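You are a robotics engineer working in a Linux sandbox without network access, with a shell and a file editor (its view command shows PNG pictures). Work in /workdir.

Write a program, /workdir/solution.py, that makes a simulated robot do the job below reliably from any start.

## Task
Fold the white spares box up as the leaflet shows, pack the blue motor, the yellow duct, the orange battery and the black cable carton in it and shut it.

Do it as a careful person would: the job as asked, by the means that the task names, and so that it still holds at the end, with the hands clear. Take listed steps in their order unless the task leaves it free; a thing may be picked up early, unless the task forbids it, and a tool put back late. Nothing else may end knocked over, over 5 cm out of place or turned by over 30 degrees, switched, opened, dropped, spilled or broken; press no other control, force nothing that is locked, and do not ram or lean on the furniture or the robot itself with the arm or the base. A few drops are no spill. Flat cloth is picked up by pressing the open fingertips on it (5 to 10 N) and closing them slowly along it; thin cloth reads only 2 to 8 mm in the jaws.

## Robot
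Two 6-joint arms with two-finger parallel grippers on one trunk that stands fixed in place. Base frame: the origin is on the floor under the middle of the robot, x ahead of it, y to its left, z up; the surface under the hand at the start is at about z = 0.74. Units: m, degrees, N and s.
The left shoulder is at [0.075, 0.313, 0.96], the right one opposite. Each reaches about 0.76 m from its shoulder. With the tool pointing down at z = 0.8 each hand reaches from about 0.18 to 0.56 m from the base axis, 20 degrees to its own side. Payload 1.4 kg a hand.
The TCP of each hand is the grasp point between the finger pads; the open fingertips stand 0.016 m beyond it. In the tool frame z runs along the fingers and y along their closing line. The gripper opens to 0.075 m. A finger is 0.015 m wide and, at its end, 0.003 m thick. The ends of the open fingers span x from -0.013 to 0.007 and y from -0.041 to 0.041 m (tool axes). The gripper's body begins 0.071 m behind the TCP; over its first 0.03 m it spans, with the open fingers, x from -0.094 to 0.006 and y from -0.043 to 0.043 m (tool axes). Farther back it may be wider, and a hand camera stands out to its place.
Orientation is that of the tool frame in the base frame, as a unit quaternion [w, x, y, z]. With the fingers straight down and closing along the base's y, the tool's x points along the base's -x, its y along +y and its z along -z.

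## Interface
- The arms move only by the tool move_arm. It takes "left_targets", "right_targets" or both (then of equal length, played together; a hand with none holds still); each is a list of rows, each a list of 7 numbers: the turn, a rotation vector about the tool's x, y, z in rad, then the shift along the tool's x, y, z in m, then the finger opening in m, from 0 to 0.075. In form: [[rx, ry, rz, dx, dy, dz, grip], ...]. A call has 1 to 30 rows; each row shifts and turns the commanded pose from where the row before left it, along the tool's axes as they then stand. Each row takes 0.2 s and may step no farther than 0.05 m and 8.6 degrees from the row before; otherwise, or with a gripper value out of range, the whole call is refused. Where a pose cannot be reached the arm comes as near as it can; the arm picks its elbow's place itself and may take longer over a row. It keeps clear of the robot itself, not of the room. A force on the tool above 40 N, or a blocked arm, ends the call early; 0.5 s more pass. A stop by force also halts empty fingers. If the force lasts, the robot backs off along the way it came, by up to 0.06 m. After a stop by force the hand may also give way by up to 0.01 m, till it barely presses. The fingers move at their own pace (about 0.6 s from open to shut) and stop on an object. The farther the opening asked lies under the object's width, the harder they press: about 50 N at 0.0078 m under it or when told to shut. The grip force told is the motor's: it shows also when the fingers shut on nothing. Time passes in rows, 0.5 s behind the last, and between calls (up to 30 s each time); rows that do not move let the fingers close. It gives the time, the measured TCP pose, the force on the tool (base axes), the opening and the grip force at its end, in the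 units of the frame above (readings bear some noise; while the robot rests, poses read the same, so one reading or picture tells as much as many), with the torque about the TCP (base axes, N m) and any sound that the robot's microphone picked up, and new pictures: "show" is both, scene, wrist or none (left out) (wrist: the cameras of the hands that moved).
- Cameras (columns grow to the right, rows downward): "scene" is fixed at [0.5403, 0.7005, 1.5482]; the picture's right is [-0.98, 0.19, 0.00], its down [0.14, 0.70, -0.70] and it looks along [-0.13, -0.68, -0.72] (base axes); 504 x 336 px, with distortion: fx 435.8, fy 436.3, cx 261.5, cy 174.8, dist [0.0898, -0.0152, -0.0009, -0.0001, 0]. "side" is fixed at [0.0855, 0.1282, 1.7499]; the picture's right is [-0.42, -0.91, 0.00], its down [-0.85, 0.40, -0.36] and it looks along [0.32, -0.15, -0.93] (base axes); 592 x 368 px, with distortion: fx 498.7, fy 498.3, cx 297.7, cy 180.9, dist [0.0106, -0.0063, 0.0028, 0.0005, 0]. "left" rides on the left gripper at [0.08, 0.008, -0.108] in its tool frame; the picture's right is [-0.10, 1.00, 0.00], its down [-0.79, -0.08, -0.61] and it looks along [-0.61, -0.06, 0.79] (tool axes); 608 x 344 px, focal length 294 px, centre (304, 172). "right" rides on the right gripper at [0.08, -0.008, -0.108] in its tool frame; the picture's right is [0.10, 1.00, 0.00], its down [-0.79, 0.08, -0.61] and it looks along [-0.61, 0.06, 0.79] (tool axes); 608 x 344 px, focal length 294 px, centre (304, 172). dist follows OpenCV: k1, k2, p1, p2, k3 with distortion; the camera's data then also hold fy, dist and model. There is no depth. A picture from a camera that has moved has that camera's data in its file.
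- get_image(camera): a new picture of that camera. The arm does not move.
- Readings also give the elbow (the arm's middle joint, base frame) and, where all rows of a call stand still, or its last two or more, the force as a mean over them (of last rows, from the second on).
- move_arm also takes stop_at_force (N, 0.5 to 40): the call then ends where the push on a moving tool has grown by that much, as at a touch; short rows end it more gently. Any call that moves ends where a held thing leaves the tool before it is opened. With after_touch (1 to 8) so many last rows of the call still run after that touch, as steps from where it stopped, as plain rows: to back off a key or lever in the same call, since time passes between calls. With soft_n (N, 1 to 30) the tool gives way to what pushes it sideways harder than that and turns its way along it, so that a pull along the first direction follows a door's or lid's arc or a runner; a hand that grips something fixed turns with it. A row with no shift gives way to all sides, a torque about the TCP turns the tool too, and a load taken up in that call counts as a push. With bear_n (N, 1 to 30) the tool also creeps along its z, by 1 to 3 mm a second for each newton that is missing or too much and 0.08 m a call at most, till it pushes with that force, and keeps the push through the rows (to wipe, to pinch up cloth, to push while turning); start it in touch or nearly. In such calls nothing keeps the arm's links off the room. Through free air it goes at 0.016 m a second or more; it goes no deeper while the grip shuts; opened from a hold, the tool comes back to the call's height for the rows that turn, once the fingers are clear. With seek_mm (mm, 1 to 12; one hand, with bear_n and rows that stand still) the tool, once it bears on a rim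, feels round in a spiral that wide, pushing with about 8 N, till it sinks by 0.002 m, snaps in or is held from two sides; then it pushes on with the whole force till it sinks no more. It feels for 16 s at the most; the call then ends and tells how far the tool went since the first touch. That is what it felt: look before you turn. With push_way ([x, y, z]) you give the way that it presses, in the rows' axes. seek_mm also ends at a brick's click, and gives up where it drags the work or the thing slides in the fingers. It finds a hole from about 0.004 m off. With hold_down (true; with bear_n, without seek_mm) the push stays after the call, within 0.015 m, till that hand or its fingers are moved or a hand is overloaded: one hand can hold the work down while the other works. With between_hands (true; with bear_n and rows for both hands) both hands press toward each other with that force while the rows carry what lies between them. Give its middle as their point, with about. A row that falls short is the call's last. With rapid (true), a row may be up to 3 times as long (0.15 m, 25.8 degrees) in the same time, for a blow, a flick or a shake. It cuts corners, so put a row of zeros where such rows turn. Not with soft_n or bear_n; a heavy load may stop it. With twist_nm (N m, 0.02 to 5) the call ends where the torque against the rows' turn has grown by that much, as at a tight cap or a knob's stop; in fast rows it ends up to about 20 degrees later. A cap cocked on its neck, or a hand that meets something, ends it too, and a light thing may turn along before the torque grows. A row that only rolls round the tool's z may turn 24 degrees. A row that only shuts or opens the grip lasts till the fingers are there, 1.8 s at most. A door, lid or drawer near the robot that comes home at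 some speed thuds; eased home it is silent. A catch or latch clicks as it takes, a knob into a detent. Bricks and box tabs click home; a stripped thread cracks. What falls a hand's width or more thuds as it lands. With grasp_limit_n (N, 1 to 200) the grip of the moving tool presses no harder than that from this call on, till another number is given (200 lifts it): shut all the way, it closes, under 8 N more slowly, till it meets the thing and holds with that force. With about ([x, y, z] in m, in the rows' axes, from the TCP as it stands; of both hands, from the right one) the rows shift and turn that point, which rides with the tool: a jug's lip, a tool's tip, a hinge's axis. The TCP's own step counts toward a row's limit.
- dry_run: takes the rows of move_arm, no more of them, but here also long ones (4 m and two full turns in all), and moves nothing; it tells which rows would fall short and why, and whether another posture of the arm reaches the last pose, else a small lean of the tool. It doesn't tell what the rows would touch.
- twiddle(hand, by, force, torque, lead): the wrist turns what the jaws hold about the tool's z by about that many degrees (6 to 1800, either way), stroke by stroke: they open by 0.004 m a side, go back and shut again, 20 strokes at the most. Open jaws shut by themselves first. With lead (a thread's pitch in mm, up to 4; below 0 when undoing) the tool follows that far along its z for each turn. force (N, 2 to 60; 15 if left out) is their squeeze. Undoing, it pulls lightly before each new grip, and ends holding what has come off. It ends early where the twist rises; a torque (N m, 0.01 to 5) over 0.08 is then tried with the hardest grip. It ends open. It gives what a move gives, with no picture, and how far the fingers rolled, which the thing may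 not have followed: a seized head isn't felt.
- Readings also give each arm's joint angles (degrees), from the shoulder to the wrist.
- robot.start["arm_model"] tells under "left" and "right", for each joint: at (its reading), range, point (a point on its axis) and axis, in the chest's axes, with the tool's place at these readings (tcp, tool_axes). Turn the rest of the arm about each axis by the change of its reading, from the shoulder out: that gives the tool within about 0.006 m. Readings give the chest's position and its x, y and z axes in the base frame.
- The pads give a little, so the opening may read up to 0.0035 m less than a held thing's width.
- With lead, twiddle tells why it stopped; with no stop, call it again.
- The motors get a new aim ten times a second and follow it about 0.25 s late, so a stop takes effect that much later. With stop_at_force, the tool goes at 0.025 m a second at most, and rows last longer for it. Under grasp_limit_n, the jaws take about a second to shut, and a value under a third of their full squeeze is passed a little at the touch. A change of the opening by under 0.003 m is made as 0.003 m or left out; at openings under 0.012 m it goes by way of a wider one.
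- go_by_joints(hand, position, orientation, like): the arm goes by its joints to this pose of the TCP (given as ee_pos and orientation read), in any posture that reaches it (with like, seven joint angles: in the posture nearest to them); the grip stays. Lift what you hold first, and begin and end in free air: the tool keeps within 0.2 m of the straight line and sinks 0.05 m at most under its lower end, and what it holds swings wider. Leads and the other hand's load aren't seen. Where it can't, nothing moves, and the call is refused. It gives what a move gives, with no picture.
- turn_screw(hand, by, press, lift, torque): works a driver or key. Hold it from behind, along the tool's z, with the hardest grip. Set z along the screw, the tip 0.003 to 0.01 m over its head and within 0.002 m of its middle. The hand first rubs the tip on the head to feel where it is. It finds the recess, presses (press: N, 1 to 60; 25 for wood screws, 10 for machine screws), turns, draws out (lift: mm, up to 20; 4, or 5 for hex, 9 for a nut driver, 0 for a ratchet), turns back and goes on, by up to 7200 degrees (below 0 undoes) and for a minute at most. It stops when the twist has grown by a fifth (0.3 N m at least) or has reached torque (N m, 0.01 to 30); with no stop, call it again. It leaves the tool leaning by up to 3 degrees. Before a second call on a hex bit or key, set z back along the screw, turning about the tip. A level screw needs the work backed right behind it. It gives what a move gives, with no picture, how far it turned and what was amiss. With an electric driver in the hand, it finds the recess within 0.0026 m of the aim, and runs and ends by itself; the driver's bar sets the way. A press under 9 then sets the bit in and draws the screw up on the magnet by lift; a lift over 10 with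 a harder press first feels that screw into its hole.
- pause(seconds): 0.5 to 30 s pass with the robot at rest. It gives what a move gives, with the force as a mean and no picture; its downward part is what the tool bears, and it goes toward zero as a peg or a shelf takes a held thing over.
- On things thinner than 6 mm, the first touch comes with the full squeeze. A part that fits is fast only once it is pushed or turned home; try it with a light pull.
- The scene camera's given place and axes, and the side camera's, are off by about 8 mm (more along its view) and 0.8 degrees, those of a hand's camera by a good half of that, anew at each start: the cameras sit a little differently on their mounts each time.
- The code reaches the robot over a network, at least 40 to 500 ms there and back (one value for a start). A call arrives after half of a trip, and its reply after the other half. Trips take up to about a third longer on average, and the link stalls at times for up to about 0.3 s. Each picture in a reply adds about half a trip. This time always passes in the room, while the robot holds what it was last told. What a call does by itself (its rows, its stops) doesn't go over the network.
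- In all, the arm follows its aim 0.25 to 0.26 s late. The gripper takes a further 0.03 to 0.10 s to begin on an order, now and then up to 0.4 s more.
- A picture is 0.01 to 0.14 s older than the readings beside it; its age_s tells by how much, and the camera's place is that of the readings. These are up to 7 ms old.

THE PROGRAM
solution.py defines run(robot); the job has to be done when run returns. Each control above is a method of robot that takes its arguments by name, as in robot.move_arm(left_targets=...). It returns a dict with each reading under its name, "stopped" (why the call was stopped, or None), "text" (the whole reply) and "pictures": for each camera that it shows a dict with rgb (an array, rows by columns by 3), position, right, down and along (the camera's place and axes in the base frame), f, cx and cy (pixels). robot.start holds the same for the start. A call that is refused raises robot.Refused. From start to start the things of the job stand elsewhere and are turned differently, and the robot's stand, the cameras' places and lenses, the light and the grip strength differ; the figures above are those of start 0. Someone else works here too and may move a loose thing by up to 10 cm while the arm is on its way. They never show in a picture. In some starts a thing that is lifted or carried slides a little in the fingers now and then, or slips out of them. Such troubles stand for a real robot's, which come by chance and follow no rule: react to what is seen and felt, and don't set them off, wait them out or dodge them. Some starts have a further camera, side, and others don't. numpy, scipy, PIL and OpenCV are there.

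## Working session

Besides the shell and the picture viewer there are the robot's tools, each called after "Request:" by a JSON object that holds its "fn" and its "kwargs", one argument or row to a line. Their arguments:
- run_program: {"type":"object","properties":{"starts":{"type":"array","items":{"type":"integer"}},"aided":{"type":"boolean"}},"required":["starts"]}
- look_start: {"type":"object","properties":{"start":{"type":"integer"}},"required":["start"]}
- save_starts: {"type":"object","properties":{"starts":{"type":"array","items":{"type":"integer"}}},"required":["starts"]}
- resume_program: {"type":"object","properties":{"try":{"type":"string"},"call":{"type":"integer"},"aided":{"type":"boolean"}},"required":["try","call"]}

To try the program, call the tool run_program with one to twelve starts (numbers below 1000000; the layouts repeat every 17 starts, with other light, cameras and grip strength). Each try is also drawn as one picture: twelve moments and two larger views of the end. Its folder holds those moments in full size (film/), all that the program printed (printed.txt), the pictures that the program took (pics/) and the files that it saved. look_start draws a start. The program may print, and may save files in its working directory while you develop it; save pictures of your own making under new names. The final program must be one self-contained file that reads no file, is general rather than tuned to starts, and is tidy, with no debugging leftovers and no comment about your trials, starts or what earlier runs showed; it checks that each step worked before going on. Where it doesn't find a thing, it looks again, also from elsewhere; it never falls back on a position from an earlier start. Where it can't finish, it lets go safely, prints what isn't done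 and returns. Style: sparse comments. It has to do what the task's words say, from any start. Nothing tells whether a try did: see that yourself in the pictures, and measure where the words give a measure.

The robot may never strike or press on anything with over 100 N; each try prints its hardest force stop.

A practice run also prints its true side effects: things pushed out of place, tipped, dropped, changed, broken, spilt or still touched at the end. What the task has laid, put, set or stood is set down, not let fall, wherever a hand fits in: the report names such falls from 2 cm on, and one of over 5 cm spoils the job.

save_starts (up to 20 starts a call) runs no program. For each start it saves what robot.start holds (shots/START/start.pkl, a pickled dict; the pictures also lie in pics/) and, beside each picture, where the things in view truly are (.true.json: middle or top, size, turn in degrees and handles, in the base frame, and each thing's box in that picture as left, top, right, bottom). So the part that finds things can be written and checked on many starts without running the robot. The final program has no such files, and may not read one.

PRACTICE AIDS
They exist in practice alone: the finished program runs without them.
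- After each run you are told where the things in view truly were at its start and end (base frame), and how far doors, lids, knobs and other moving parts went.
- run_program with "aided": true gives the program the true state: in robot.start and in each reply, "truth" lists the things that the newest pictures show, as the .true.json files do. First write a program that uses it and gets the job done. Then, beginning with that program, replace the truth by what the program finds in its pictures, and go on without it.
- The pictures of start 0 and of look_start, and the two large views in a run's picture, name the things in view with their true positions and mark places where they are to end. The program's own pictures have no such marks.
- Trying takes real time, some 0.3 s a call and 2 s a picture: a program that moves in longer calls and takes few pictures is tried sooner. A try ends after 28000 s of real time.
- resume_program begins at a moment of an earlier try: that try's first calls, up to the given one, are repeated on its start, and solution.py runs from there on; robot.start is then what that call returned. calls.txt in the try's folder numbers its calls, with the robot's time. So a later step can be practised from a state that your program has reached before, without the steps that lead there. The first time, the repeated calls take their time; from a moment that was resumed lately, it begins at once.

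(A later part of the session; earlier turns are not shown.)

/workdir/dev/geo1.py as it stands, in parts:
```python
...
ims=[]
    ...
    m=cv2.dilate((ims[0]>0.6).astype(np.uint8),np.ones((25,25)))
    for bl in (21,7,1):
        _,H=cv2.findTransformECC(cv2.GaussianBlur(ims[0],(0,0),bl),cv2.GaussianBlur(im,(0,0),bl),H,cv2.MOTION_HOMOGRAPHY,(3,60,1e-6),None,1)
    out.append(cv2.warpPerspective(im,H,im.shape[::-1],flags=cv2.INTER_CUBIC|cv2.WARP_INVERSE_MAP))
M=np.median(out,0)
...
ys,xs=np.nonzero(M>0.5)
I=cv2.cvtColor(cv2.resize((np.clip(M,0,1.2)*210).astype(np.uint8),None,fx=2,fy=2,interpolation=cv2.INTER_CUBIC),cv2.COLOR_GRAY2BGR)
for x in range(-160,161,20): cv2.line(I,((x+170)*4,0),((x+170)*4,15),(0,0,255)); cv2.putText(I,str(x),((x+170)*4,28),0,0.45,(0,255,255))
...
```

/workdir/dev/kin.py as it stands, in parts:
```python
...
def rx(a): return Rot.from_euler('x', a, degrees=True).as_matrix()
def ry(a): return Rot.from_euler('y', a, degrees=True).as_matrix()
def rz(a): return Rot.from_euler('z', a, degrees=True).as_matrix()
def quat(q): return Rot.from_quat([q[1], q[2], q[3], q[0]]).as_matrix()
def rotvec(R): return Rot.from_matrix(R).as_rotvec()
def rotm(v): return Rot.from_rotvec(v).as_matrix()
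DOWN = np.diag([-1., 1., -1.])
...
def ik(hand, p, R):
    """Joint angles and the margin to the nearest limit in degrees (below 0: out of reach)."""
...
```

View /workdir/v/a.png

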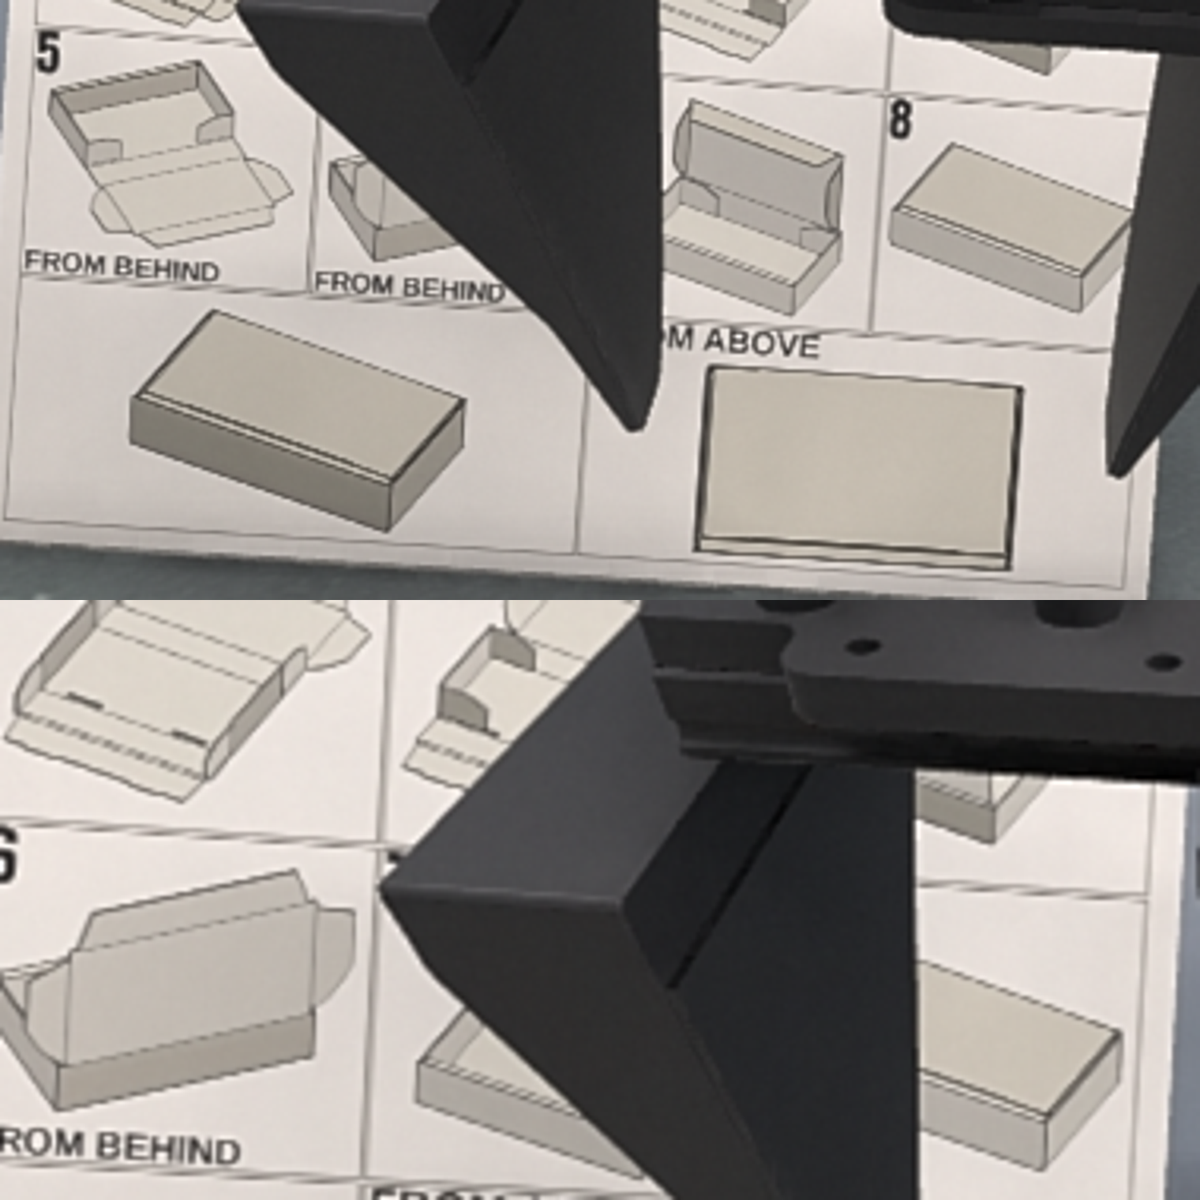

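```bash
cd /workdir; python3 - <<'E'
s=open('dev/geo1.py').read()
s=s.replace("""    for bl in (21,7,1):
        _,H=cv2.findTransformECC(cv2.GaussianBlur(ims[0],(0,0),bl),cv2.GaussianBlur(im,(0,0),bl),H,cv2.MOTION_HOMOGRAPHY,(3,60,1e-6),None,1)
""","""    try:
      for bl in (15,6,1):
        cc,H=cv2.findTransformECC(cv2.GaussianBlur(ims[0]*m,(0,0),bl),cv2.GaussianBlur(im*cv2.dilate(m,np.ones((45,45))),(0,0),bl),H,cv2.MOTION_HOMOGRAPHY,(3,60,1e-6),None,1)
    except cv2.error: continue
    print(cc)
""").replace("fx=2,fy=2","fx=1.5,fy=1.5").replace("*4","*3")
open('dev/geo1.py','w').write(s)
E
python3 dev/geo1.py
```

```text
0.998991058837521
0.9467308068783029
0.9625405067211218
0.9703035079824545
0.9338330022050999
0.9917919992969724
0.9529982748683917
0.31931532620256026
0.8973148651095464
0.8334861566814725
[(-86.5, 235.0), (-92.0, 223.0), (-97.5, 205.0), (-99.0, 203.0), (-104.5, 201.5), (-104.5, 196.0), (-135.5, 184.0), (-137.5, 181.5), (-137.0, 135.0), (-127.0, 116.5), (-117.5, 106.0), (-111.0, 102.0), (-106.5, 101.5), (-105.0, 100.0), (-105.0, 96.5), (-109.0, 93.5), (-109.0, 53.5), (-111.5, 50.0), (-114.0, 51.0), (-113.5, 96.0), (-115.0, 97.5), (-135.0, 98.5), (-139.0, 97.5), (-149.0, 77.5), (-148.5, 56.5), (-151.5, 37.0), (-151.5, -27.5), (-152.5, -40.5), (-152.0, -61.5), (-150.5, -64.5), (-150.5, -98.0), (-141.0, -116.0), (-135.5, -117.0), (-116.5, -116.5), (-115.0, -114.0), (-115.5, -109.0), (-114.5, -107.0), (-115.0, -93.0), (-112.5, -91.0), (-112.0, -100.5), (-113.0, -105.5), (-108.0, -110.0), (-106.5, -151.5), (-104.5, -154.0), (-84.0, -154.0), (-80.0, -157.0), (-51.0, -157.0), (-47.5, -154.0), (29.0, -154.5), (32.0, -157.0), (36.5, -157.5), (62.0, -157.0), (65.0, -154.5), (86.5, -154.0), (90.0, -124.5), (90.0, -111.0), (94.5, -108.0), (95.5, -104.5), (97.0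, -107.5), (96.5, -115.5), (97.5, -117.0), (121.0, -117.5), (124.0, -114.5), (132.5, -96.5), (132.5, -66.0), (135.0, -60.5), (135.5, 41.0), (135.0, 47.5), (133.0, 50.5), (133.5, 76.0), (129.5, 86.0), (123.0, 96.5), (98.0, 96.5), (97.5, 50.0), (96.0, 49.0), (93.5, 53.0), (94.5, 92.0), (90.0, 96.0), (92.0, 100.5), (96.5, 101.0), (103.0, 105.0), (110.0, 112.5), (123.0, 135.0), (123.0, 181.5), (92.0, 195.0), (91.0, 201.0), (84.5, 204.0), (75.5, 230.0), (72.5, 234.0)]
```

View /workdir/v/a.png

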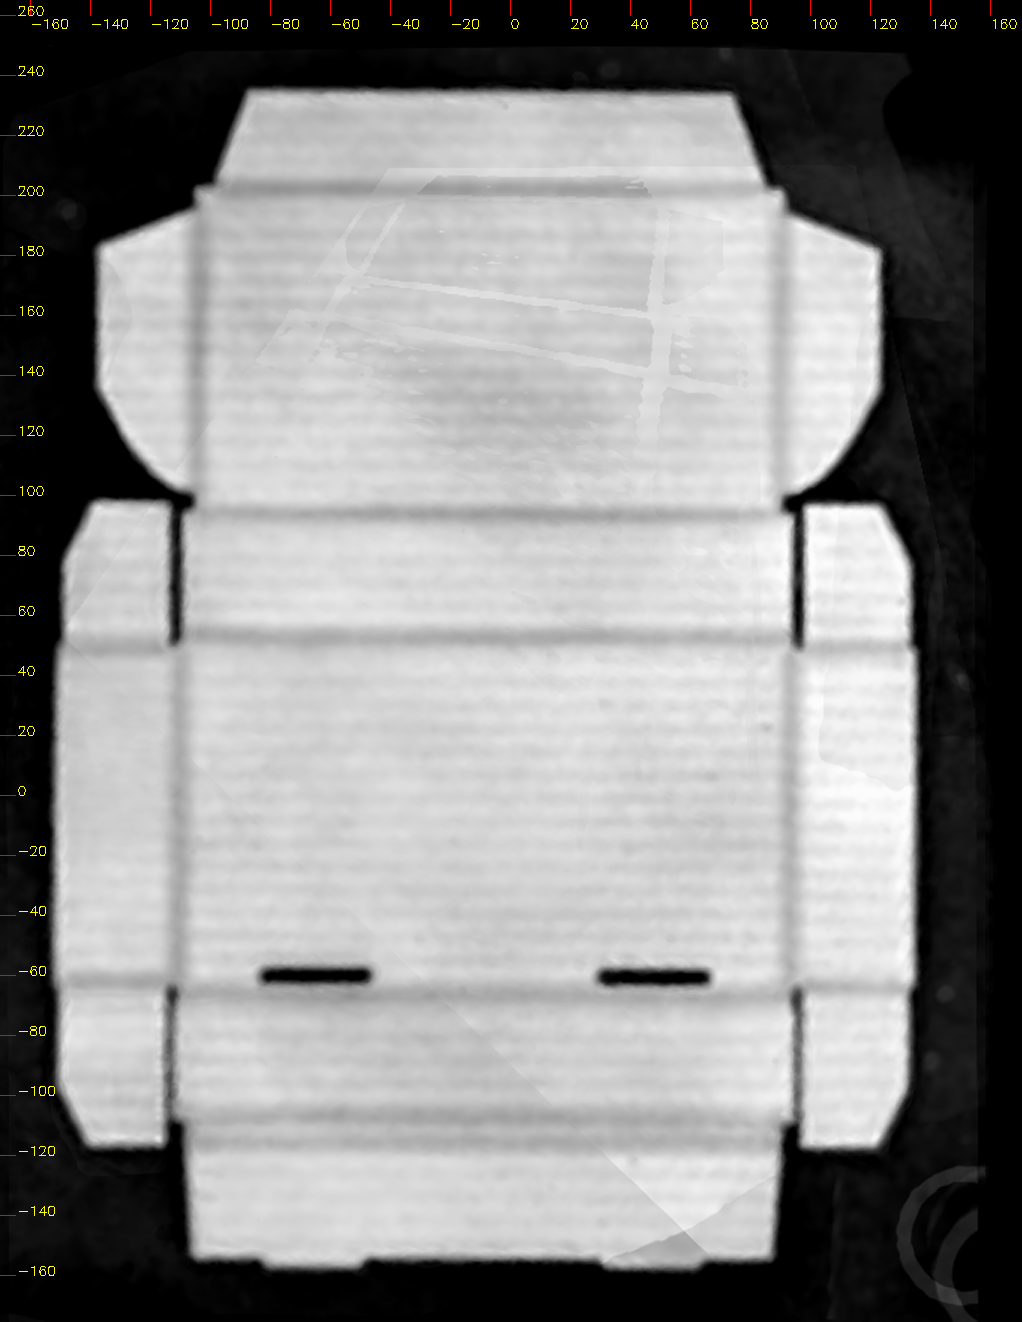

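```bash
cd /workdir; cat > dev/t2.py <<'E'
import pickle
def run(robot):
    np.set_printoptions(precision=4,suppress=True,linewidth=200)
    last=robot.start
    cmd={h:(np.array(last[h+'_ee_pos']),quat(last[h+'_orientation'])) for h in ('left','right')}
    log=[]
    def go(h,p,R,g=0.075,show='none',step=0.03):
        p0,R0=cmd[h]; p=np.array(p,float)
        rv=rotvec(R0.T@R)
        n=int(max(np.ceil(np.linalg.norm(p-p0)/step),np.ceil(np.linalg.norm(rv)/0.12),1))
        rows=[];Rc=R0;qs=[ik(h,p0,R0)[0]]
        for i in range(n):
            rows.append([*(rv/n),*(Rc.T@(p-p0)/n),g]); Rc=Rc@rotm(rv/n)
            q,m=ik(h,p0+(p-p0)*(i+1)/n,Rc);qs.append(q)
            if m<3: return None
        if n>30: return None
        r=robot.move_arm(**{h+'_targets':rows},show=show)
        cmd[h]=(p,R)
        log.append(dict(h=h,qs=qs,p=p,R=R,r=r))
        if r['stopped'] or 'reach' in r['text']: print(r['text'])
        return r
    rng=np.random.default_rng(1)
    b=[t for t in last['truth'] if t['name']=='white spares box'][0]
    for h,s in (('left',1),('right',-1)): go(h,[0.3,0.35*s,0.92],DOWN)
    for h,s in (('right',-1),('left',1)):
        k=0
        while k<14:
            p=np.array([rng.uniform(0.3,0.5),rng.uniform(-0.05,0.15)*s,rng.uniform(0.8,0.9)])
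            R=rz(-s*rng.uniform(0,90))@rx(rng.uniform(-25,25))@ry(rng.uniform(-30,10))@DOWN
            if go(h,p,R,rng.choice([0,0.03,0.075]),show='wrist') is None: continue
            k+=1
            for i in range(4):
                p=p+rng.normal(0,0.006,3); go(h,p,R,log[-1]['r'][h+'_finger_gap'] if log[-1]['r'][h+'_finger_gap']>0.01 else 0)
        go(h,[0.3,0.35*s,0.92],rz(-s*20)@DOWN)
    pickle.dump(dict(log=log,start=robot.start),open('log.pkl','wb'))
E
cat dev/kin.py dev/t2.py > solution.py
```

```text
(no output)
```

Request:
{"fn": "run_program", "kwargs": {
  "starts": [13,14],
  "aided": true
}}

```text
start 13: the program ran to its end; ended at 168 s after 144 calls; force stops 0; side effects: none; picture: runs/004_start13/film.png
truly, at the start (base frame, m): white spares box middle [0.365, 0.034, 0.741], turned -98.0 degrees; blue motor middle [0.445, 0.357, 0.754], turned -2.0 degrees; white spares box inside top [0.367, 0.034, 0.743], turned -98.0 degrees; yellow duct middle [0.388, 0.245, 0.753], turned -75.0 degrees; orange battery middle [0.396, -0.182, 0.75], turned -99.0 degrees; black cable carton middle [0.605, -0.148, 0.749], turned 174.0 degrees; white spares box right side middle [0.347, -0.087, 0.741], turned to 0.0 degrees (shut 90.0, open 0.0); white spares box right front ear middle [0.267, -0.075, 0.741], turned to -0.0 degrees (shut 90.0, open 0.0); white spares box left front ear middle [0.302, 0.166, 0.741], turned to -0.0 degrees (shut 90.0, open 0.0); white spares box left side middle [0.383, 0.155, 0.741], turned to 0.0 degrees (shut 90.0, open 0.0); white spares box right back ear middle [0.426, -0.098, 0.741], turned to 0.0 degrees (shut 90.0, open 0.0); white spares box front wall middle [0.286, 0.045, 0.741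], turned to -0.0 degrees (shut 90.0, open 0.0); white spares box left back ear middle [0.461, 0.143, 0.741], turned to 0.0 degrees (shut 90.0, open 0.0); white spares box wall top middle [0.263, 0.049, 0.741], turned to -0.0 degrees (shut 90.0, open 0.0); white spares box inner wall middle [0.239, 0.052, 0.741], turned to -0.0 degrees (shut 90.0, open 0.0); white spares box back wall middle [0.444, 0.022, 0.741], turned to -0.0 degrees (shut 90.0, open 0.0)
truly, at the end (base frame, m): white spares box middle [0.365, 0.034, 0.741], turned -98.0 degrees; white spares box inside top [0.367, 0.034, 0.743], turned -98.0 degrees; yellow duct middle [0.388, 0.245, 0.753], turned -75.0 degrees; orange battery middle [0.396, -0.182, 0.75], turned -99.0 degrees; black cable carton middle [0.605, -0.148, 0.749], turned 174.0 degrees; white spares box left front ear middle [0.302, 0.166, 0.741], turned to -0.0 degrees (shut 90.0, open 0.0); guard ring nut middle [0.36, 0.535, 0.746], turned -90.0 degrees; white spares box left side middle [0.383, 0.155, 0.741], turned to 0.0 degrees (shut 90.0, open 0.0); front guard middle [0.515, 0.495, 0.767], turned -90.0 degrees; white spares box left back ear middle [0.461, 0.143, 0.741], turned to 0.0 degrees (shut 90.0, open 0.0); desk fan motor middle [0.36, 0.62, 0.778], turned -90.0 degrees; white spares box right side middle [0.347, -0.087, 0.741], turned to 0.0 degrees (shut 90.0, open 0.0); white spares box right front ear middle [0.267, -0.075, 0.741], turned to -0.0 degrees (shut 90.0, open 0.0); white spares box right back ear middle [0.426, -0.098, 0.741], turned to 0.0 degrees (shut 90.0, open 0.0); white spares box wall top middle [0.263, 0.049, 0.741], turned to -0.0 degrees (shut 90.0, open 0.0); white spares box inner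 wall middle [0.239, 0.052, 0.741], turned to -0.0 degrees (shut 90.0, open 0.0)
truly, parts that move: white spares box right side turns from 90 (shut) to 0 (open) degrees: 0 at the start, 0 to 0 on the way, 0 at the end; white spares box right front ear turns from 90 (shut) to 0 (open) degrees: -0 at the start, -0 to -0 on the way, -0 at the end; white spares box left front ear turns from 90 (shut) to 0 (open) degrees: -0 at the start, -0 to -0 on the way, -0 at the end; white spares box left side turns from 90 (shut) to 0 (open) degrees: 0 at the start, 0 to 0 on the way, 0 at the end; white spares box right back ear turns from 90 (shut) to 0 (open) degrees: 0 at the start, 0 to 0 on the way, 0 at the end; white spares box front wall turns from 90 (shut) to 0 (open) degrees: -0 at the start, -0 to -0 on the way, -0 at the end; white spares box left back ear turns from 90 (shut) to 0 (open) degrees: 0 at the start, 0 to 0 on the way, 0 at the end; white spares box wall top turns from 90 (shut) to 0 (open) degrees: -0 at the start, -0 to -0 on the way, -0 at the end

start 14: the program ran to its end; ended at 158 s after 144 calls; force stops 0; side effects: none; picture: runs/004_start14/film.png
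truly, at the start (base frame, m): white spares box middle [0.359, -0.051, 0.741], turned -95.0 degrees; blue motor middle [0.519, 0.168, 0.754], turned 50.0 degrees; white spares box inside top [0.361, -0.051, 0.743], turned -95.0 degrees; yellow duct middle [0.458, 0.278, 0.753], turned -168.0 degrees; orange battery middle [0.441, -0.258, 0.75], turned 21.0 degrees; black cable carton middle [0.346, -0.259, 0.749], turned -139.0 degrees; white spares box right side middle [0.348, -0.173, 0.741], turned to 0.0 degrees (shut 90.0, open 0.0); white spares box right front ear middle [0.267, -0.165, 0.741], turned to -0.0 degrees (shut 90.0, open 0.0); white spares box right back ear middle [0.426, -0.18, 0.741], turned to 0.0 degrees (shut 90.0, open 0.0); spinner nut middle [0.315, 0.405, 0.749], turned -90.0 degrees; guard ring nut middle [0.31, 0.485, 0.746], turned -90.0 degrees; desk fan motor middle [0.31, 0.57, 0.778], turned -90.0 degrees; white spares box right lid wing middle [0.505, -0.177, 0.741], turned to 0.0 degrees (shut 90.0, open 0.0); white spares box front wall middle [0.28, -0.044, 0.741], turned to -0.0 degrees (shut 90.0, open 0.0); white spares box back wall middle [0.439, -0.059, 0.741], turned to -0.0 degrees (shut 90.0, open 0.0); white spares box wall top middle [0.256, -0.041, 0.741], turned to -0.0 degrees (shut 90.0, open 0.0)
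truly, at the end (base frame, m): white spares box middle [0.359, -0.051, 0.741], turned -95.0 degrees; blue motor middle [0.519, 0.168, 0.754], turned 50.0 degrees; white spares box inside top [0.361, -0.051, 0.743], turned -95.0 degrees; yellow duct middle [0.458, 0.278, 0.753], turned -168.0 degrees; orange battery middle [0.441, -0.258, 0.75], turned 21.0 degrees; black cable carton middle [0.346, -0.259, 0.749], turned -139.0 degrees; spinner nut middle [0.315, 0.405, 0.749], turned -90.0 degrees; guard ring nut middle [0.31, 0.485, 0.746], turned -90.0 degrees; front guard middle [0.465, 0.445, 0.767], turned -90.0 degrees; white spares box right side middle [0.348, -0.173, 0.741], turned to 0.0 degrees (shut 90.0, open 0.0); white spares box right front ear middle [0.267, -0.165, 0.741], turned to -0.0 degrees (shut 90.0, open 0.0); desk fan motor middle [0.31, 0.57, 0.778], turned -90.0 degrees; white spares box right back ear middle [0.426, -0.18, 0.741], turned to 0.0 degrees (shut 90.0, open 0.0); white spares box right lid wing middle [0.505, -0.177, 0.741], turned to 0.0 degrees (shut 90.0, open 0.0); white spares box left front ear middle [0.289, 0.078, 0.741], turned to -0.0 degrees (shut 90.0, open 0.0); white spares box left side middle [0.371, 0.071, 0.741], turned to 0.0 degrees (shut 90.0, open 0.0)
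truly, parts that move: white spares box right side turns from 90 (shut) to 0 (open) degrees: 0 at the start, 0 to 0 on the way, 0 at the end; white spares box right front ear turns from 90 (shut) to 0 (open) degrees: -0 at the start, -0 to -0 on the way, -0 at the end; white spares box right back ear turns from 90 (shut) to 0 (open) degrees: 0 at the start, 0 to 0 on the way, 0 at the end; white spares box right lid wing turns from 90 (shut) to 0 (open) degrees: 0 at the start, 0 to 0 on the way, 0 at the end; white spares box front wall turns from 90 (shut) to 0 (open) degrees: -0 at the start, -0 to -0 on the way, -0 at the end; white spares box back wall turns from 90 (shut) to 0 (open) degrees: -0 at the start, -0 to -0 on the way, -0 at the end; white spares box wall top turns from 90 (shut) to 0 (open) degrees: -0 at the start, -0 to -0 on the way, -0 at the end; white spares box left front ear turns from 90 (shut) to 0 (open) degrees: -0 at the start, -0 to -0 on the way, -0 at the end
```

```bash
cd /workdir; ls runs/*13 runs/*14
```

```text
runs/004_start13:
calls.txt
film
film.png
log.pkl
pics
printed.txt
solution.py

runs/004_start14:
calls.txt
film
film.png
log.pkl
pics
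printed.txt
solution.py
```

```bash
cd /workdir; cat > dev/a2.py <<'E'
import sys; sys.path.insert(0,'dev')
from kin import *
import pickle
try:
    import matplotlib; matplotlib.use('Agg'); import matplotlib.pyplot as plt
except Exception as e: print(e); plt=None
np.set_printoptions(precision=2,suppress=True,linewidth=200)
for s in (13,14):
  D=pickle.load(open(f'runs/004_start{s}/log.pkl','rb'))
  for h in ('right','left'):
    L=[l for l in D['log'] if l['h']==h]
    E=[];d=[];big=[]
    for l in L:
        q=np.array(l['r'][h+'_joint angles'])[[0,1,3,4,5,6]]
        E.append(q-l['qs'][-1]);d.append(l['qs'][-1]-l['qs'][-2]);big.append(len(l['qs'])>2)
    E=np.array(E);d=np.array(d);big=np.array(big)
    print(s,h)
    for j in range(6):
        a=E[big&(d[:,j]>0.5),j];b=E[big&(d[:,j]<-0.5),j]
        print(' j',j,'up %.2f±%.2f down %.2f±%.2f'%(a.mean(),a.std(),b.mean(),b.std()),' all range',E[:,j].min().round(2),E[:,j].max().round(2))
    if s==13 and h=='right':
        for i in range(1,22): print(d[i],E[i],L[i]['r'][h+'_force'],(np.array(L[i]['r'][h+'_ee_pos'])-L[i]['p'])*1000)
E
python3 dev/a2.py 2>&1 | grep -v Warn
```

```text
No module named 'matplotlib'
13 right
 j 0 up -0.26±0.12 down 0.18±0.14  all range -0.48 0.58
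 j 1 up -0.70±0.21 down 0.81±0.47  all range -1.24 1.63
 j 2 up -0.39±0.23 down 0.60±0.32  all range -1.11 1.49
 j 3 up -0.28±0.35 down 0.37±0.13  all range -0.9 0.89
 j 4 up -0.35±0.09 down 0.40±0.09  all range -0.54 0.59
 j 5 up -0.43±0.16 down 0.41±0.16  all range -0.81 0.71
[ 1.64  2.45 -1.23 -2.01 -0.79 -4.95] [-0.31 -0.73  0.62  0.53  0.4   0.47] [-3.8, -1.9, 0.8] [-2.96 -5.11  1.88]
[ 0.05  0.52 -1.29  0.76  0.01  0.05] [-0.25 -0.66  0.71 -0.13  0.39  0.42] [-4.9, -3.3, 0.4] [-1.25 -3.99  1.42]
[ 0.45  0.85 -0.1  -0.8   0.11  0.43] [-0.3  -0.81  0.61  0.36  0.27  0.09] [-2.6, -2.0, 0.2] [-2.32 -4.57  1.84]
[-0.33 -0.85  0.32  0.56 -0.09 -0.32] [-0.07  0.04  0.29 -0.1   0.16  0.31] [-0.6, -1.1, -1.2] [-1.14 -1.98 -1.66]
[-0.26  0.48  0.55 -1.   -0.07 -0.26] [-0.   -0.34 -0.16  0.41  0.33  0.37] [1.2, 0.1, 1.2] [ 0.72 -0.33  3.24]
[-0.45  2.83 -3.57  4.23 -2.67  3.87] [ 0.28 -0.59  0.34 -0.15  0.52 -0.33] [-6.8, -4.3, 0.0] [-0.56 -0.13  1.76]
[ 0.58 -2.19  4.62 -2.64 -0.16  0.59] [-0.2   1.2  -0.59  0.49  0.47 -0.42] [7.2, 2.8, -2.0] [ 0.27 -2.98 -4.91]
[ 0.07 -0.76 -1.74  2.47 -0.02  0.08] [-0.07  1.15  0.25 -0.18  0.49 -0.3 ] [-0.8, -0.3, -1.2] [-2.11 -3.48 -7.91]
[ 0.16 -2.59  1.64  0.89 -0.04  0.16] [-0.33  0.84 -0.79 -0.27  0.54 -0.56] [5.5, 1.6, -0.8] [ 4.96 -1.72 -4.07]
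[ 0.23  1.41 -1.77  0.28 -0.06  0.23] [-0.35 -0.38  0.28 -0.15  0.59 -0.59] [-3.5, -2.6, 0.6] [ 2.18 -3.9   0.71]
[ 1.67  0.21 -0.83 -3.39  0.96 -2.24] [-0.02 -0.15  0.6   0.42 -0.47  0.71] [-1.8, -1.8, -0.4] [-4.37 -2.53 -1.63]
[ 0.1  -0.03 -0.    0.    0.02  0.1 ] [-0.12 -0.12  0.6   0.41 -0.49  0.61] [-1.8, -1.2, -0.7] [-3.98 -2.9  -1.75]
[ 0.57 -0.21 -0.86  0.93  0.14  0.57] [-0.19  0.09  0.36 -0.11 -0.43  0.04] [-2.0, -2.1, -0.3] [-0.44 -1.37 -2.39]
[-0.6  -0.64  0.09  0.7  -0.15 -0.6 ] [ 0.01  0.73  0.27 -0.31 -0.39  0.44] [2.1, 2.7, -1.1] [-2.06  0.04 -6.48]
[ 0.72  0.58  0.49 -1.25  0.18  0.72] [-0.32  0.15 -0.12  0.43 -0.46 -0.19] [2.4, 0.9, -0.3] [ 0.24 -1.93 -0.55]
[-1.55  2.71 -3.6   3.    3.53  3.95] [ 0.22 -0.68  0.5  -0.57 -0.23 -0.38] [-0.3, 0.2, -0.2] [0.14 3.11 3.01]
[-0.31 -2.54  4.4  -2.01 -0.01 -0.34] [ 0.34  1.26 -0.1   0.04 -0.23 -0.24] [6.6, 5.3, -0.5] [-3.06  1.65 -8.99]
[ 0.32 -0.65  0.13  0.67  0.01  0.36] [ 0.11  1.01 -0.04 -0.53 -0.34 -0.39] [6.0, 3.8, -2.8] [-0.46  1.84 -7.95]
[ 0.8  -2.31  2.48  0.21  0.02  0.88] [-0.28  0.82 -0.22 -0.84 -0.35 -0.47] [5.8, 3.1, -0.1] [ 2.63 -0.19 -5.99]
[-0.39 -1.38  1.41 -0.22 -0.01 -0.43] [ 0.01  0.8   0.07 -0.72 -0.34 -0.04] [5.1, 2.6, -0.9] [ 0.71  1.48 -6.51]
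[ 0.77 -0.25  0.47  2.11 -3.82 -4.69] [-0.3   0.9  -0.57 -0.18  0.35  0.6 ] [4.0, 1.4, 0.9] [ 3.   -0.81 -3.31]
13 left
 j 0 up -0.32±0.12 down 0.30±0.18  all range -0.57 0.58
 j 1 up -0.82±0.24 down 1.13±0.06  all range -1.2 1.6
 j 2 up -0.67±0.13 down 0.86±0.34  all range -1.03 1.33
 j 3 up -0.40±0.19 down 0.53±0.12  all range -0.69 0.82
 j 4 up -0.33±0.15 down 0.73±0.14  all range -0.61 0.86
 j 5 up -0.39±0.17 down 0.37±0.19  all range -0.67 0.68
14 right
 j 0 up -0.34±0.08 down 0.15±0.24  all range -0.52 0.48
 j 1 up -0.68±0.27 down 1.01±0.26  all range -1.06 1.79
 j 2 up -0.82±0.26 down 0.31±0.58  all range -1.2 1.01
 j 3 up -0.26±0.23 down 0.65±0.40  all range -0.67 1.22
 j 4 up -0.54±0.09 down 0.22±0.14  all range -0.74 0.5
 j 5 up -0.42±0.19 down 0.30±0.19  all range -0.83 0.58
14 left
 j 0 up -0.35±0.19 down 0.37±0.17  all range -0.72 0.68
 j 1 up -0.71±0.36 down 0.96±0.23  all range -1.6 1.8
 j 2 up -0.72±0.45 down 0.52±0.56  all range -1.41 1.83
 j 3 up -0.26±0.26 down 0.53±0.49  all range -0.97 1.07
 j 4 up -0.38±0.12 down 0.43±0.10  all range -0.64 0.68
 j 5 up -0.40±0.19 down 0.47±0.18  all range -0.72 0.78
```

```bash
cd /workdir; cat > dev/fit0.py <<'E'
import sys; sys.path.insert(0,'dev')
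from kin import *
import pickle,cv2
from scipy.ndimage import map_coordinates
from scipy.optimize import least_squares
np.set_printoptions(precision=1,suppress=True,linewidth=200)
HALF=np.array([(0,240.5),(80,240.5),(91.5,208.3),(97,208.3),(97,202),(130,188),(130,142),(119.5,123),(110,112.5),(103,108),(97,106.5),(97,100.2),(102,100.2),(102,56),(105,56),(105,103),(130.5,103),(141,83),(141,56),(143,56),(143,-56),(141,-56),(141,-90),(131,-109),(104.5,-109),(104.5,-56),(103,-56),(103,-100),(98.5,-100),(98,-107),(96,-146),(73,-146),(71,-149.5),(40.5,-149.5),(38.5,-146),(0,-146)])
SLOT=np.array([(37,-51),(37,-55.5),(75,-55.5),(75,-51),(37,-51)])
def samples(step=3):
    P=[];N=[];ID=[]
    for sx in (1,-1):
      k=0
      for poly in (HALF,SLOT):
        for a,b in zip(poly[:-1],poly[1:]):
            k+=1
            L=np.linalg.norm(b-a);n=int((L-3)/step)
            if n<1: continue
            t=(b-a)/L
            for u in np.linspace(2,L-2,n):
                p=a+t*u;P.append([sx*p[0],p[1],0]);N.append([-sx*t[1],t[0],0]);ID.append(k)
    return np.array(P)/1000,np.array(N),np.array(ID)
P0,N0,ID=samples()
def cam(c): return np.array(c['position']),np.array([c['right'],c['down'],c['along']]).T
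def proj(c,p,R,P):
    d=(P-p)@R;z=np.maximum(d[:,2],1e-3)
    return np.stack([c['f']*d[:,0]/z+c['cx']-.5,c['f']*d[:,1]/z+c['cy']-.5],1)
def fit(c,box,yaw,draw=None):
    p0,R0=cam(c);B=rz(yaw);P=P0@B.T+[box[0],box[1],0.74];N=N0@B.T
    P[:,2]+=np.where(np.einsum('ij,ij->i',N,p0-P)>0,0,0.003)
    g=c['rgb'].min(2).astype(np.float32);w=np.percentile(g,95)
    x=np.zeros(6)
    def pose(x): return p0+x[:3],rotm(x[3:])@R0
    for rad in (45,30,20,12,8,4,3,3):
        uv=proj(c,*pose(x),P);n=proj(c,*pose(x),P+N*1e-3)-uv;T=np.cross(N,[0,0,1.]);t=proj(c,*pose(x),P+T*1e-3)-uv
        t/=np.linalg.norm(t,axis=1)[:,None]+1e-9;n=n-t*(n*t).sum(1)[:,None];sc=np.linalg.norm(n,axis=1);n/=sc[:,None]+1e-9
        s=np.arange(-rad-2,rad+2.01,0.25);Q=uv[:,None]+n[:,None]*s[None,:,None]
        v=map_coordinates(g,[Q[...,1],Q[...,0]],order=1,cval=np.nan)
        a,b=v[:,:-16],v[:,16:]
        d=(v[:,4:-12]-v[:,12:-4]);good=(a>0.7*w)&(b<0.7*w)&((b>0.33*w)|(ID[:,None]>len(HALF)-1))
        d=np.where(good,d,0);d=np.nan_to_num(d)*(1-0.5*np.abs(s[8:-8])/(rad+8));k=d.argmax(1);ok=d.max(1)>0.1*w
        if rad>8: ok&=(ID<len(HALF))&~np.isin(ID,[13,15,25,27])
        off=s[8:-8][k]
        if rad<=4:
            wd=np.clip(d-0.5*d.max(1)[:,None],0,None);off=(wd*s[8:-8]).sum(1)/(wd.sum(1)+1e-9)
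        tgt=uv+n*off[:,None]
        f=lambda x:np.r_[((proj(c,*pose(x),P[ok])-tgt[ok])*n[ok]).sum(1),x[:3]/0.02*rad/4,x[3:]/0.2]
        r=least_squares(f,x,loss='cauchy',f_scale=rad/6,x_scale=0.01);x=r.x
    res=r.fun[:-6]
    if draw:
        I=cv2.resize(c['rgb'][...,::-1],None,fx=2,fy=2)
        for u,o in zip(proj(c,*pose(x),P),ok): cv2.circle(I,(int(u[0]*2+1),int(u[1]*2+1)),1,(0,255,0) if o else (0,0,255),-1)
        cv2.imwrite(draw,I)
    return pose(x),ok.sum(),np.median(abs(res)),ID[ok],res/sc[ok]
if __name__=='__main__':
  out=[];RES={}
  for s in (13,14):
    D=pickle.load(open(f'runs/004_start{s}/log.pkl','rb'))
    b=[t for t in D['start']['truth'] if t['name']=='white spares box'][0]
    for i,l in enumerate(D['log']):
        h=l['h'];r=l['r']
        if h not in r.get('pictures',{}): continue
        c=r['pictures'][h]
        (p,R),n,e,ids,res=fit(c,b['centre'],b['yaw'],f'v/f_{s}_{i}.png')
        p0,R0=cam(c);tp=np.array(r[h+'_ee_pos']);tR=quat(r[h+'_orientation'])
        dR=R@R0.T;tcp=p+dR@(tp-p0)
        print(s,h,i,n,'%.2f'%e,'dTCP',(tcp-tp)*1000,'rot base',np.degrees(rotvec(dR)),'tool',np.degrees(tR.T@rotvec(dR)),np.array(r[h+'_joint angles'])[[0,1,3,4,5,6]].round())
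        out.append(dict(s=s,h=h,p=p,R=R,p0=p0,R0=R0,n=n,e=e,q=r[h+'_joint angles'],qs=l['qs']))
        if n>150 and e<0.6:
            for k in set(ids): RES.setdefault(k,[]).append(np.median(res[ids==k]))
  pickle.dump(out,open('v/cal.pkl','wb'))
  print({int(k):(round(float(-np.median(v)),1),len(v)) for k,v in sorted(RES.items())})
E
python3 dev/fit0.py
```

```text
13 right 2 382 0.23 dTCP [-1.8 -6.6 11.4] rot base [ 0.8 -4.  -0.4] tool [ 3.9 -1.1 -0.3] [ 28.  24. 114.  27.  84. -57.]
13 right 7 335 0.27 dTCP [-2.9 -4.8  0.8] rot base [ 0.7 -4.6  0.6] tool [ 3.  -3.2 -1.6] [ 28.  48.  76.  71.  70. -21.]
13 right 12 257 0.20 dTCP [-4.5 -3.2  5.1] rot base [ 1.2 -3.5 -0.4] tool [ 3.  -2.  -0.8] [ 43.  44.  71.  52.  75. -30.]
13 right 17 163 0.17 dTCP [-13.    5.3   7.2] rot base [ 0.9 -4.1  0.3] tool [ 1.  -3.9  1.3] [ 32.  53.  60.  65. 115.   5.]
13 right 22 373 0.21 dTCP [ 0.6 -3.6  1.6] rot base [ 1.1 -4.3  0.1] tool [ 3.7 -2.1 -1. ] [ 37.  31.  88.  70.  73. -38.]
13 right 27 354 0.27 dTCP [-7.1 -0.4  6.4] rot base [ 1.4 -3.4 -0. ] tool [ 2.1 -3.   0.3] [ 46.  42.  86.  50.  95. -12.]
13 right 32 298 0.21 dTCP [-13.    3.6   8.4] rot base [ 1.2 -3.5  0.2] tool [-0.4 -3.7  0.3] [ 37.  22. 104.  45. 101.  23.]
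13 right 37 429 0.28 dTCP [-1.4 -5.1  4.7] rot base [ 0.3 -4.2  0.2] tool [ 3.8 -1.6 -1. ] [ 23.  40.  73.  72.  77. -48.]
13 right 42 338 0.18 dTCP [-9.5 -7.5  7.4] rot base [ 0.4 -3.7 -0.4] tool [ 1.  -3.5 -1.1] [ 20.   7. 134.  15.  71.   1.]
13 right 47 374 0.14 dTCP [-7.7 -5.7  7.7] rot base [ 0.8 -3.9 -0.4] tool [ 1.3 -3.7 -0.5] [ 24.  11. 116.  39.  81.  -6.]
13 right 52 190 0.11 dTCP [-11.5  -0.    7.7] rot base [ 1.1 -3.  -0.2] tool [ 0.9 -3.1 -0.1] [42. 47. 70. 38. 94.  7.]
13 right 57 193 0.08 dTCP [-11.4  -2.3  10.4] rot base [-0.4 -3.5 -0.7] tool [ 2.8 -2.1 -0.9] [ 26.  40.  77.  39.  76. -17.]
13 right 62 289 0.32 dTCP [ 1.6 -2.2 -0.3] rot base [ 1.4 -4.3  0. ] tool [ 4.2 -1.6 -0.6] [ 40.  51.  66.  81.  76. -49.]
13 right 67 218 0.27 dTCP [-11.9   4.2   6.8] rot base [ 0.7 -3.7  0.2] tool [-0.5 -3.8 -0. ] [29. 52. 55. 71. 94. 25.]
13 left 73 186 0.18 dTCP [-0.7 -0.3 -2.4] rot base [-0.8 -1.4  1.3] tool [ 0.1 -1.6 -1.3] [23. 43. 78. 42. 88. 12.]
13 left 78 265 0.17 dTCP [-2.7 -1.7 -2.1] rot base [-0.1 -1.1  1.3] tool [-1.4 -0.9 -0.5] [ 15.  36.  84.  50.  59. -40.]
13 left 83 324 0.23 dTCP [-0.5  0.1 -4.4] rot base [-0.2 -1.6  1.5] tool [-1.8 -1.1 -0.7] [ 18.  45.  73.  72.  66. -56.]
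13 left 88 202 0.18 dTCP [-2.5 -5.  -2.2] rot base [-0.6 -1.   1.6] tool [-1.  -1.5 -0.7] [ 37.  26. 120.  14.  61. -10.]
13 left 93 264 0.17 dTCP [-1.9 -5.1 -4.3] rot base [-0.9 -1.2  1.7] tool [-0.6 -1.5 -1.6] [47. 36. 86. 50. 89. -0.]
13 left 98 246 0.13 dTCP [-3.2 -5.3 -2.3] rot base [-0.9 -0.9  1.2] tool [-0.3 -1.1 -1.4] [ 43.  29.  97.  34. 101.   4.]
13 left 103 229 0.15 dTCP [-2.9 -5.5 -2.3] rot base [-0.  -1.2  1.3] tool [-0.6 -1.5 -0.7] [31. 35. 87. 43. 73. 13.]
13 left 108 189 0.12 dTCP [-0.3 -3.7 -2.8] rot base [-0.3 -1.   1.7] tool [-1.  -1.1 -1.4] [ 37.  50.  66.  49.  82. -10.]
13 left 113 278 0.24 dTCP [-1.9 -3.  -3.1] rot base [-0.4 -1.1  1.1] tool [-0.7 -1.3 -0.7] [ 28.  32.  99.  40.  75. -15.]
13 left 118 239 0.20 dTCP [-1.5 -2.4 -2.5] rot base [-0.8 -1.1  1.7] tool [-1.1 -1.1 -1.5] [ 35.  37.  93.  38.  86. -29.]
13 left 123 252 0.13 dTCP [-1.  -2.  -2.7] rot base [-1.6 -0.9  1.3] tool [ 0.4 -0.8 -2. ] [ 48.  23. 113.  33. 118.  15.]
13 left 128 250 0.17 dTCP [-3.1 -4.7 -1.1] rot base [-0.4 -0.9  1.3] tool [-0.7 -1.2 -0.9] [ 35.  18. 110.  26.  79.   3.]
13 left 133 135 0.13 dTCP [4.3 6.6 1.1] rot base [-1.8  0.6 -0.1] tool [ 1.4 -1.3 -0.6] [ 34.  45.  65.  44.  75. -21.]
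13 left 138 294 0.19 dTCP [-1.1 -3.  -3. ] rot base [-1.2 -0.9  1.3] tool [ 0.1 -1.3 -1.5] [46. 30. 97. 45. 96.  6.]
14 right 2 342 0.29 dTCP [-3.7 -6.8 -7.9] rot base [-2.   1.8  0.1] tool [-1.7  2.1 -0.1] [ 28.  24. 115.  27.  84. -57.]
14 right 7 213 0.31 dTCP [-2.7 -1.4 -2.7] rot base [-1.4  1.3  0.7] tool [0.1 2.  0.1] [ 28.  48.  76.  71.  70. -21.]
14 right 12 189 0.22 dTCP [-5.1 -9.1 -9.7] rot base [-1.5  1.2 -0. ] tool [-0.7  1.7  0.5] [ 43.  44.  69.  53.  75. -31.]
14 right 17 138 0.18 dTCP [-0.6 -0.7 -7.1] rot base [-1.6  1.4  0.4] tool [ 0.7  1.7 -1.2] [ 32.  53.  60.  65. 114.   5.]
14 right 22 217 0.24 dTCP [-2.6 -4.9 -5.3] rot base [-2.1  1.1  0.3] tool [-0.5  2.3  0.5] [ 37.  31.  88.  70.  73. -38.]
14 right 27 192 0.23 dTCP [-1.1 -7.3 -6.8] rot base [-2.1  1.4  0. ] tool [-0.   2.5 -0.3] [ 46.  42.  86.  50.  95. -12.]
14 right 32 262 0.20 dTCP [-0.8 -2.9 -6.9] rot base [-1.6  1.9  0.6] tool [ 0.9  2.1 -1.1] [ 37.  22. 103.  46. 101.  23.]
14 right 37 342 0.29 dTCP [-4.5 -0.9 -3.9] rot base [-1.6  1.4  0.5] tool [-0.8  2.1 -0. ] [ 23.  40.  73.  72.  77. -48.]
14 right 42 321 0.21 dTCP [-0.8 -1.3 -7.2] rot base [-1.1  2.1  0.5] tool [0.1 2.4 0.2] [ 20.   8. 133.  16.  71.   1.]
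14 right 47 351 0.25 dTCP [-1.8 -2.5 -6.6] rot base [-1.2  1.9  0.2] tool [0.  2.3 0.2] [ 24.  11. 116.  39.  81.  -5.]
14 right 52 123 0.11 dTCP [-1.3 -9.  -4.5] rot base [-1.6  2.9  1.3] tool [-0.9  3.3 -1.1] [42. 47. 69. 39. 94.  7.]
14 right 57 179 0.12 dTCP [-3.2 -2.3 -8.4] rot base [-1.7  2.5  0.6] tool [-0.8  3.   0. ] [ 26.  40.  78.  38.  75. -17.]
14 right 62 175 0.23 dTCP [-3.1 -7.  -3.8] rot base [-1.8  0.9  0.2] tool [-0.8  1.8  0.5] [ 40.  51.  65.  81.  76. -49.]
14 right 67 194 0.30 dTCP [ 0.5 -0.1 -5.9] rot base [-1.1  2.1  0.6] tool [ 1.   2.1 -0.8] [29. 52. 55. 71. 94. 25.]
14 left 73 162 0.14 dTCP [ 0.7  9.5 -5.2] rot base [0.7 3.  1.7] tool [-0.7  2.9 -1.9] [23. 43. 78. 42. 88. 12.]
14 left 78 329 0.20 dTCP [-1.4  3.1 -3.4] rot base [0.8 3.6 1.3] tool [ 1.5  1.9 -3.1] [ 15.  37.  83.  51.  58. -41.]
14 left 83 376 0.22 dTCP [ 0.7  5.2 -1.5] rot base [1.2 2.8 1.7] tool [ 1.7  1.1 -2.9] [ 18.  46.  73.  71.  65. -56.]
14 left 88 145 0.44 dTCP [ -7.1 -31.5 -17.8] rot base [2.8 0.7 1.8] tool [-2.1  1.8 -2. ] [ 37.  26. 120.  13.  61.  -9.]
14 left 93 312 0.21 dTCP [ 4.8 11.6 -6.4] rot base [2.1 2.3 1.7] tool [ 0.   3.  -1.8] [46. 36. 85. 50. 89. -0.]
14 left 98 263 0.28 dTCP [ 2.3  9.1 -7.8] rot base [1.6 2.7 1.1] tool [ 0.   3.3 -0.7] [ 43.  28.  98.  34. 101.   4.]
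14 left 103 246 0.22 dTCP [ 1.5  7.6 -5.3] rot base [1.7 3.1 1.2] tool [-0.8  2.9 -2.2] [32. 35. 87. 43. 73. 13.]
14 left 108 231 0.17 dTCP [ 2.6  9.6 -5.8] rot base [2.1 3.  2. ] tool [ 0.1  3.4 -2.4] [ 37.  50.  66.  49.  82. -10.]
14 left 113 303 0.16 dTCP [ 0.2  7.  -5.7] rot base [1.4 3.2 1.5] tool [ 0.8  2.8 -2.3] [ 28.  33.  98.  40.  75. -15.]
14 left 118 301 0.26 dTCP [ 1.6 10.1 -6. ] rot base [1.5 3.  1.8] tool [ 1.6  2.8 -2.1] [ 35.  37.  93.  38.  86. -29.]
14 left 123 265 0.14 dTCP [ 3.6 11.9 -4.7] rot base [1.7 2.1 1.4] tool [-0.6  2.9 -0. ] [ 48.  24. 112.  33. 117.  15.]
14 left 128 314 0.16 dTCP [ 0.8  7.8 -8.4] rot base [1.6 3.3 1.2] tool [-0.2  3.3 -2. ] [ 34.  17. 110.  26.  78.   3.]
14 left 133 198 0.10 dTCP [-0.7  6.3 -5.8] rot base [2.8 2.9 2.4] tool [-0.3  3.7 -2.8] [ 34.  46.  64.  44.  75. -21.]
14 left 138 340 0.25 dTCP [ 4.8 12.  -7.3] rot base [1.7 2.3 1.7] tool [-0.1  3.  -1.5] [46. 30. 96. 45. 96.  6.]
{1: (-0.1, 47), 2: (0.5, 49), 4: (0.4, 47), 5: (-0.2, 50), 6: (0.1, 50), 7: (-0.0, 50), 8: (0.3, 51), 9: (0.4, 49), 10: (-0.4, 48), 11: (-0.1, 44), 13: (-0.7, 51), 15: (-1.8, 51), 16: (0.4, 51), 17: (0.3, 49), 18: (-0.2, 49), 20: (-0.1, 49), 22: (-0.1, 38), 23: (-0.2, 31), 24: (0.4, 32), 25: (-2.7, 36), 27: (-1.4, 36), 29: (-0.1, 27), 30: (0.1, 32), 31: (0.4, 26), 33: (-0.3, 23), 35: (0.2, 22), 37: (-0.3, 38), 39: (-0.2, 39)}
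```

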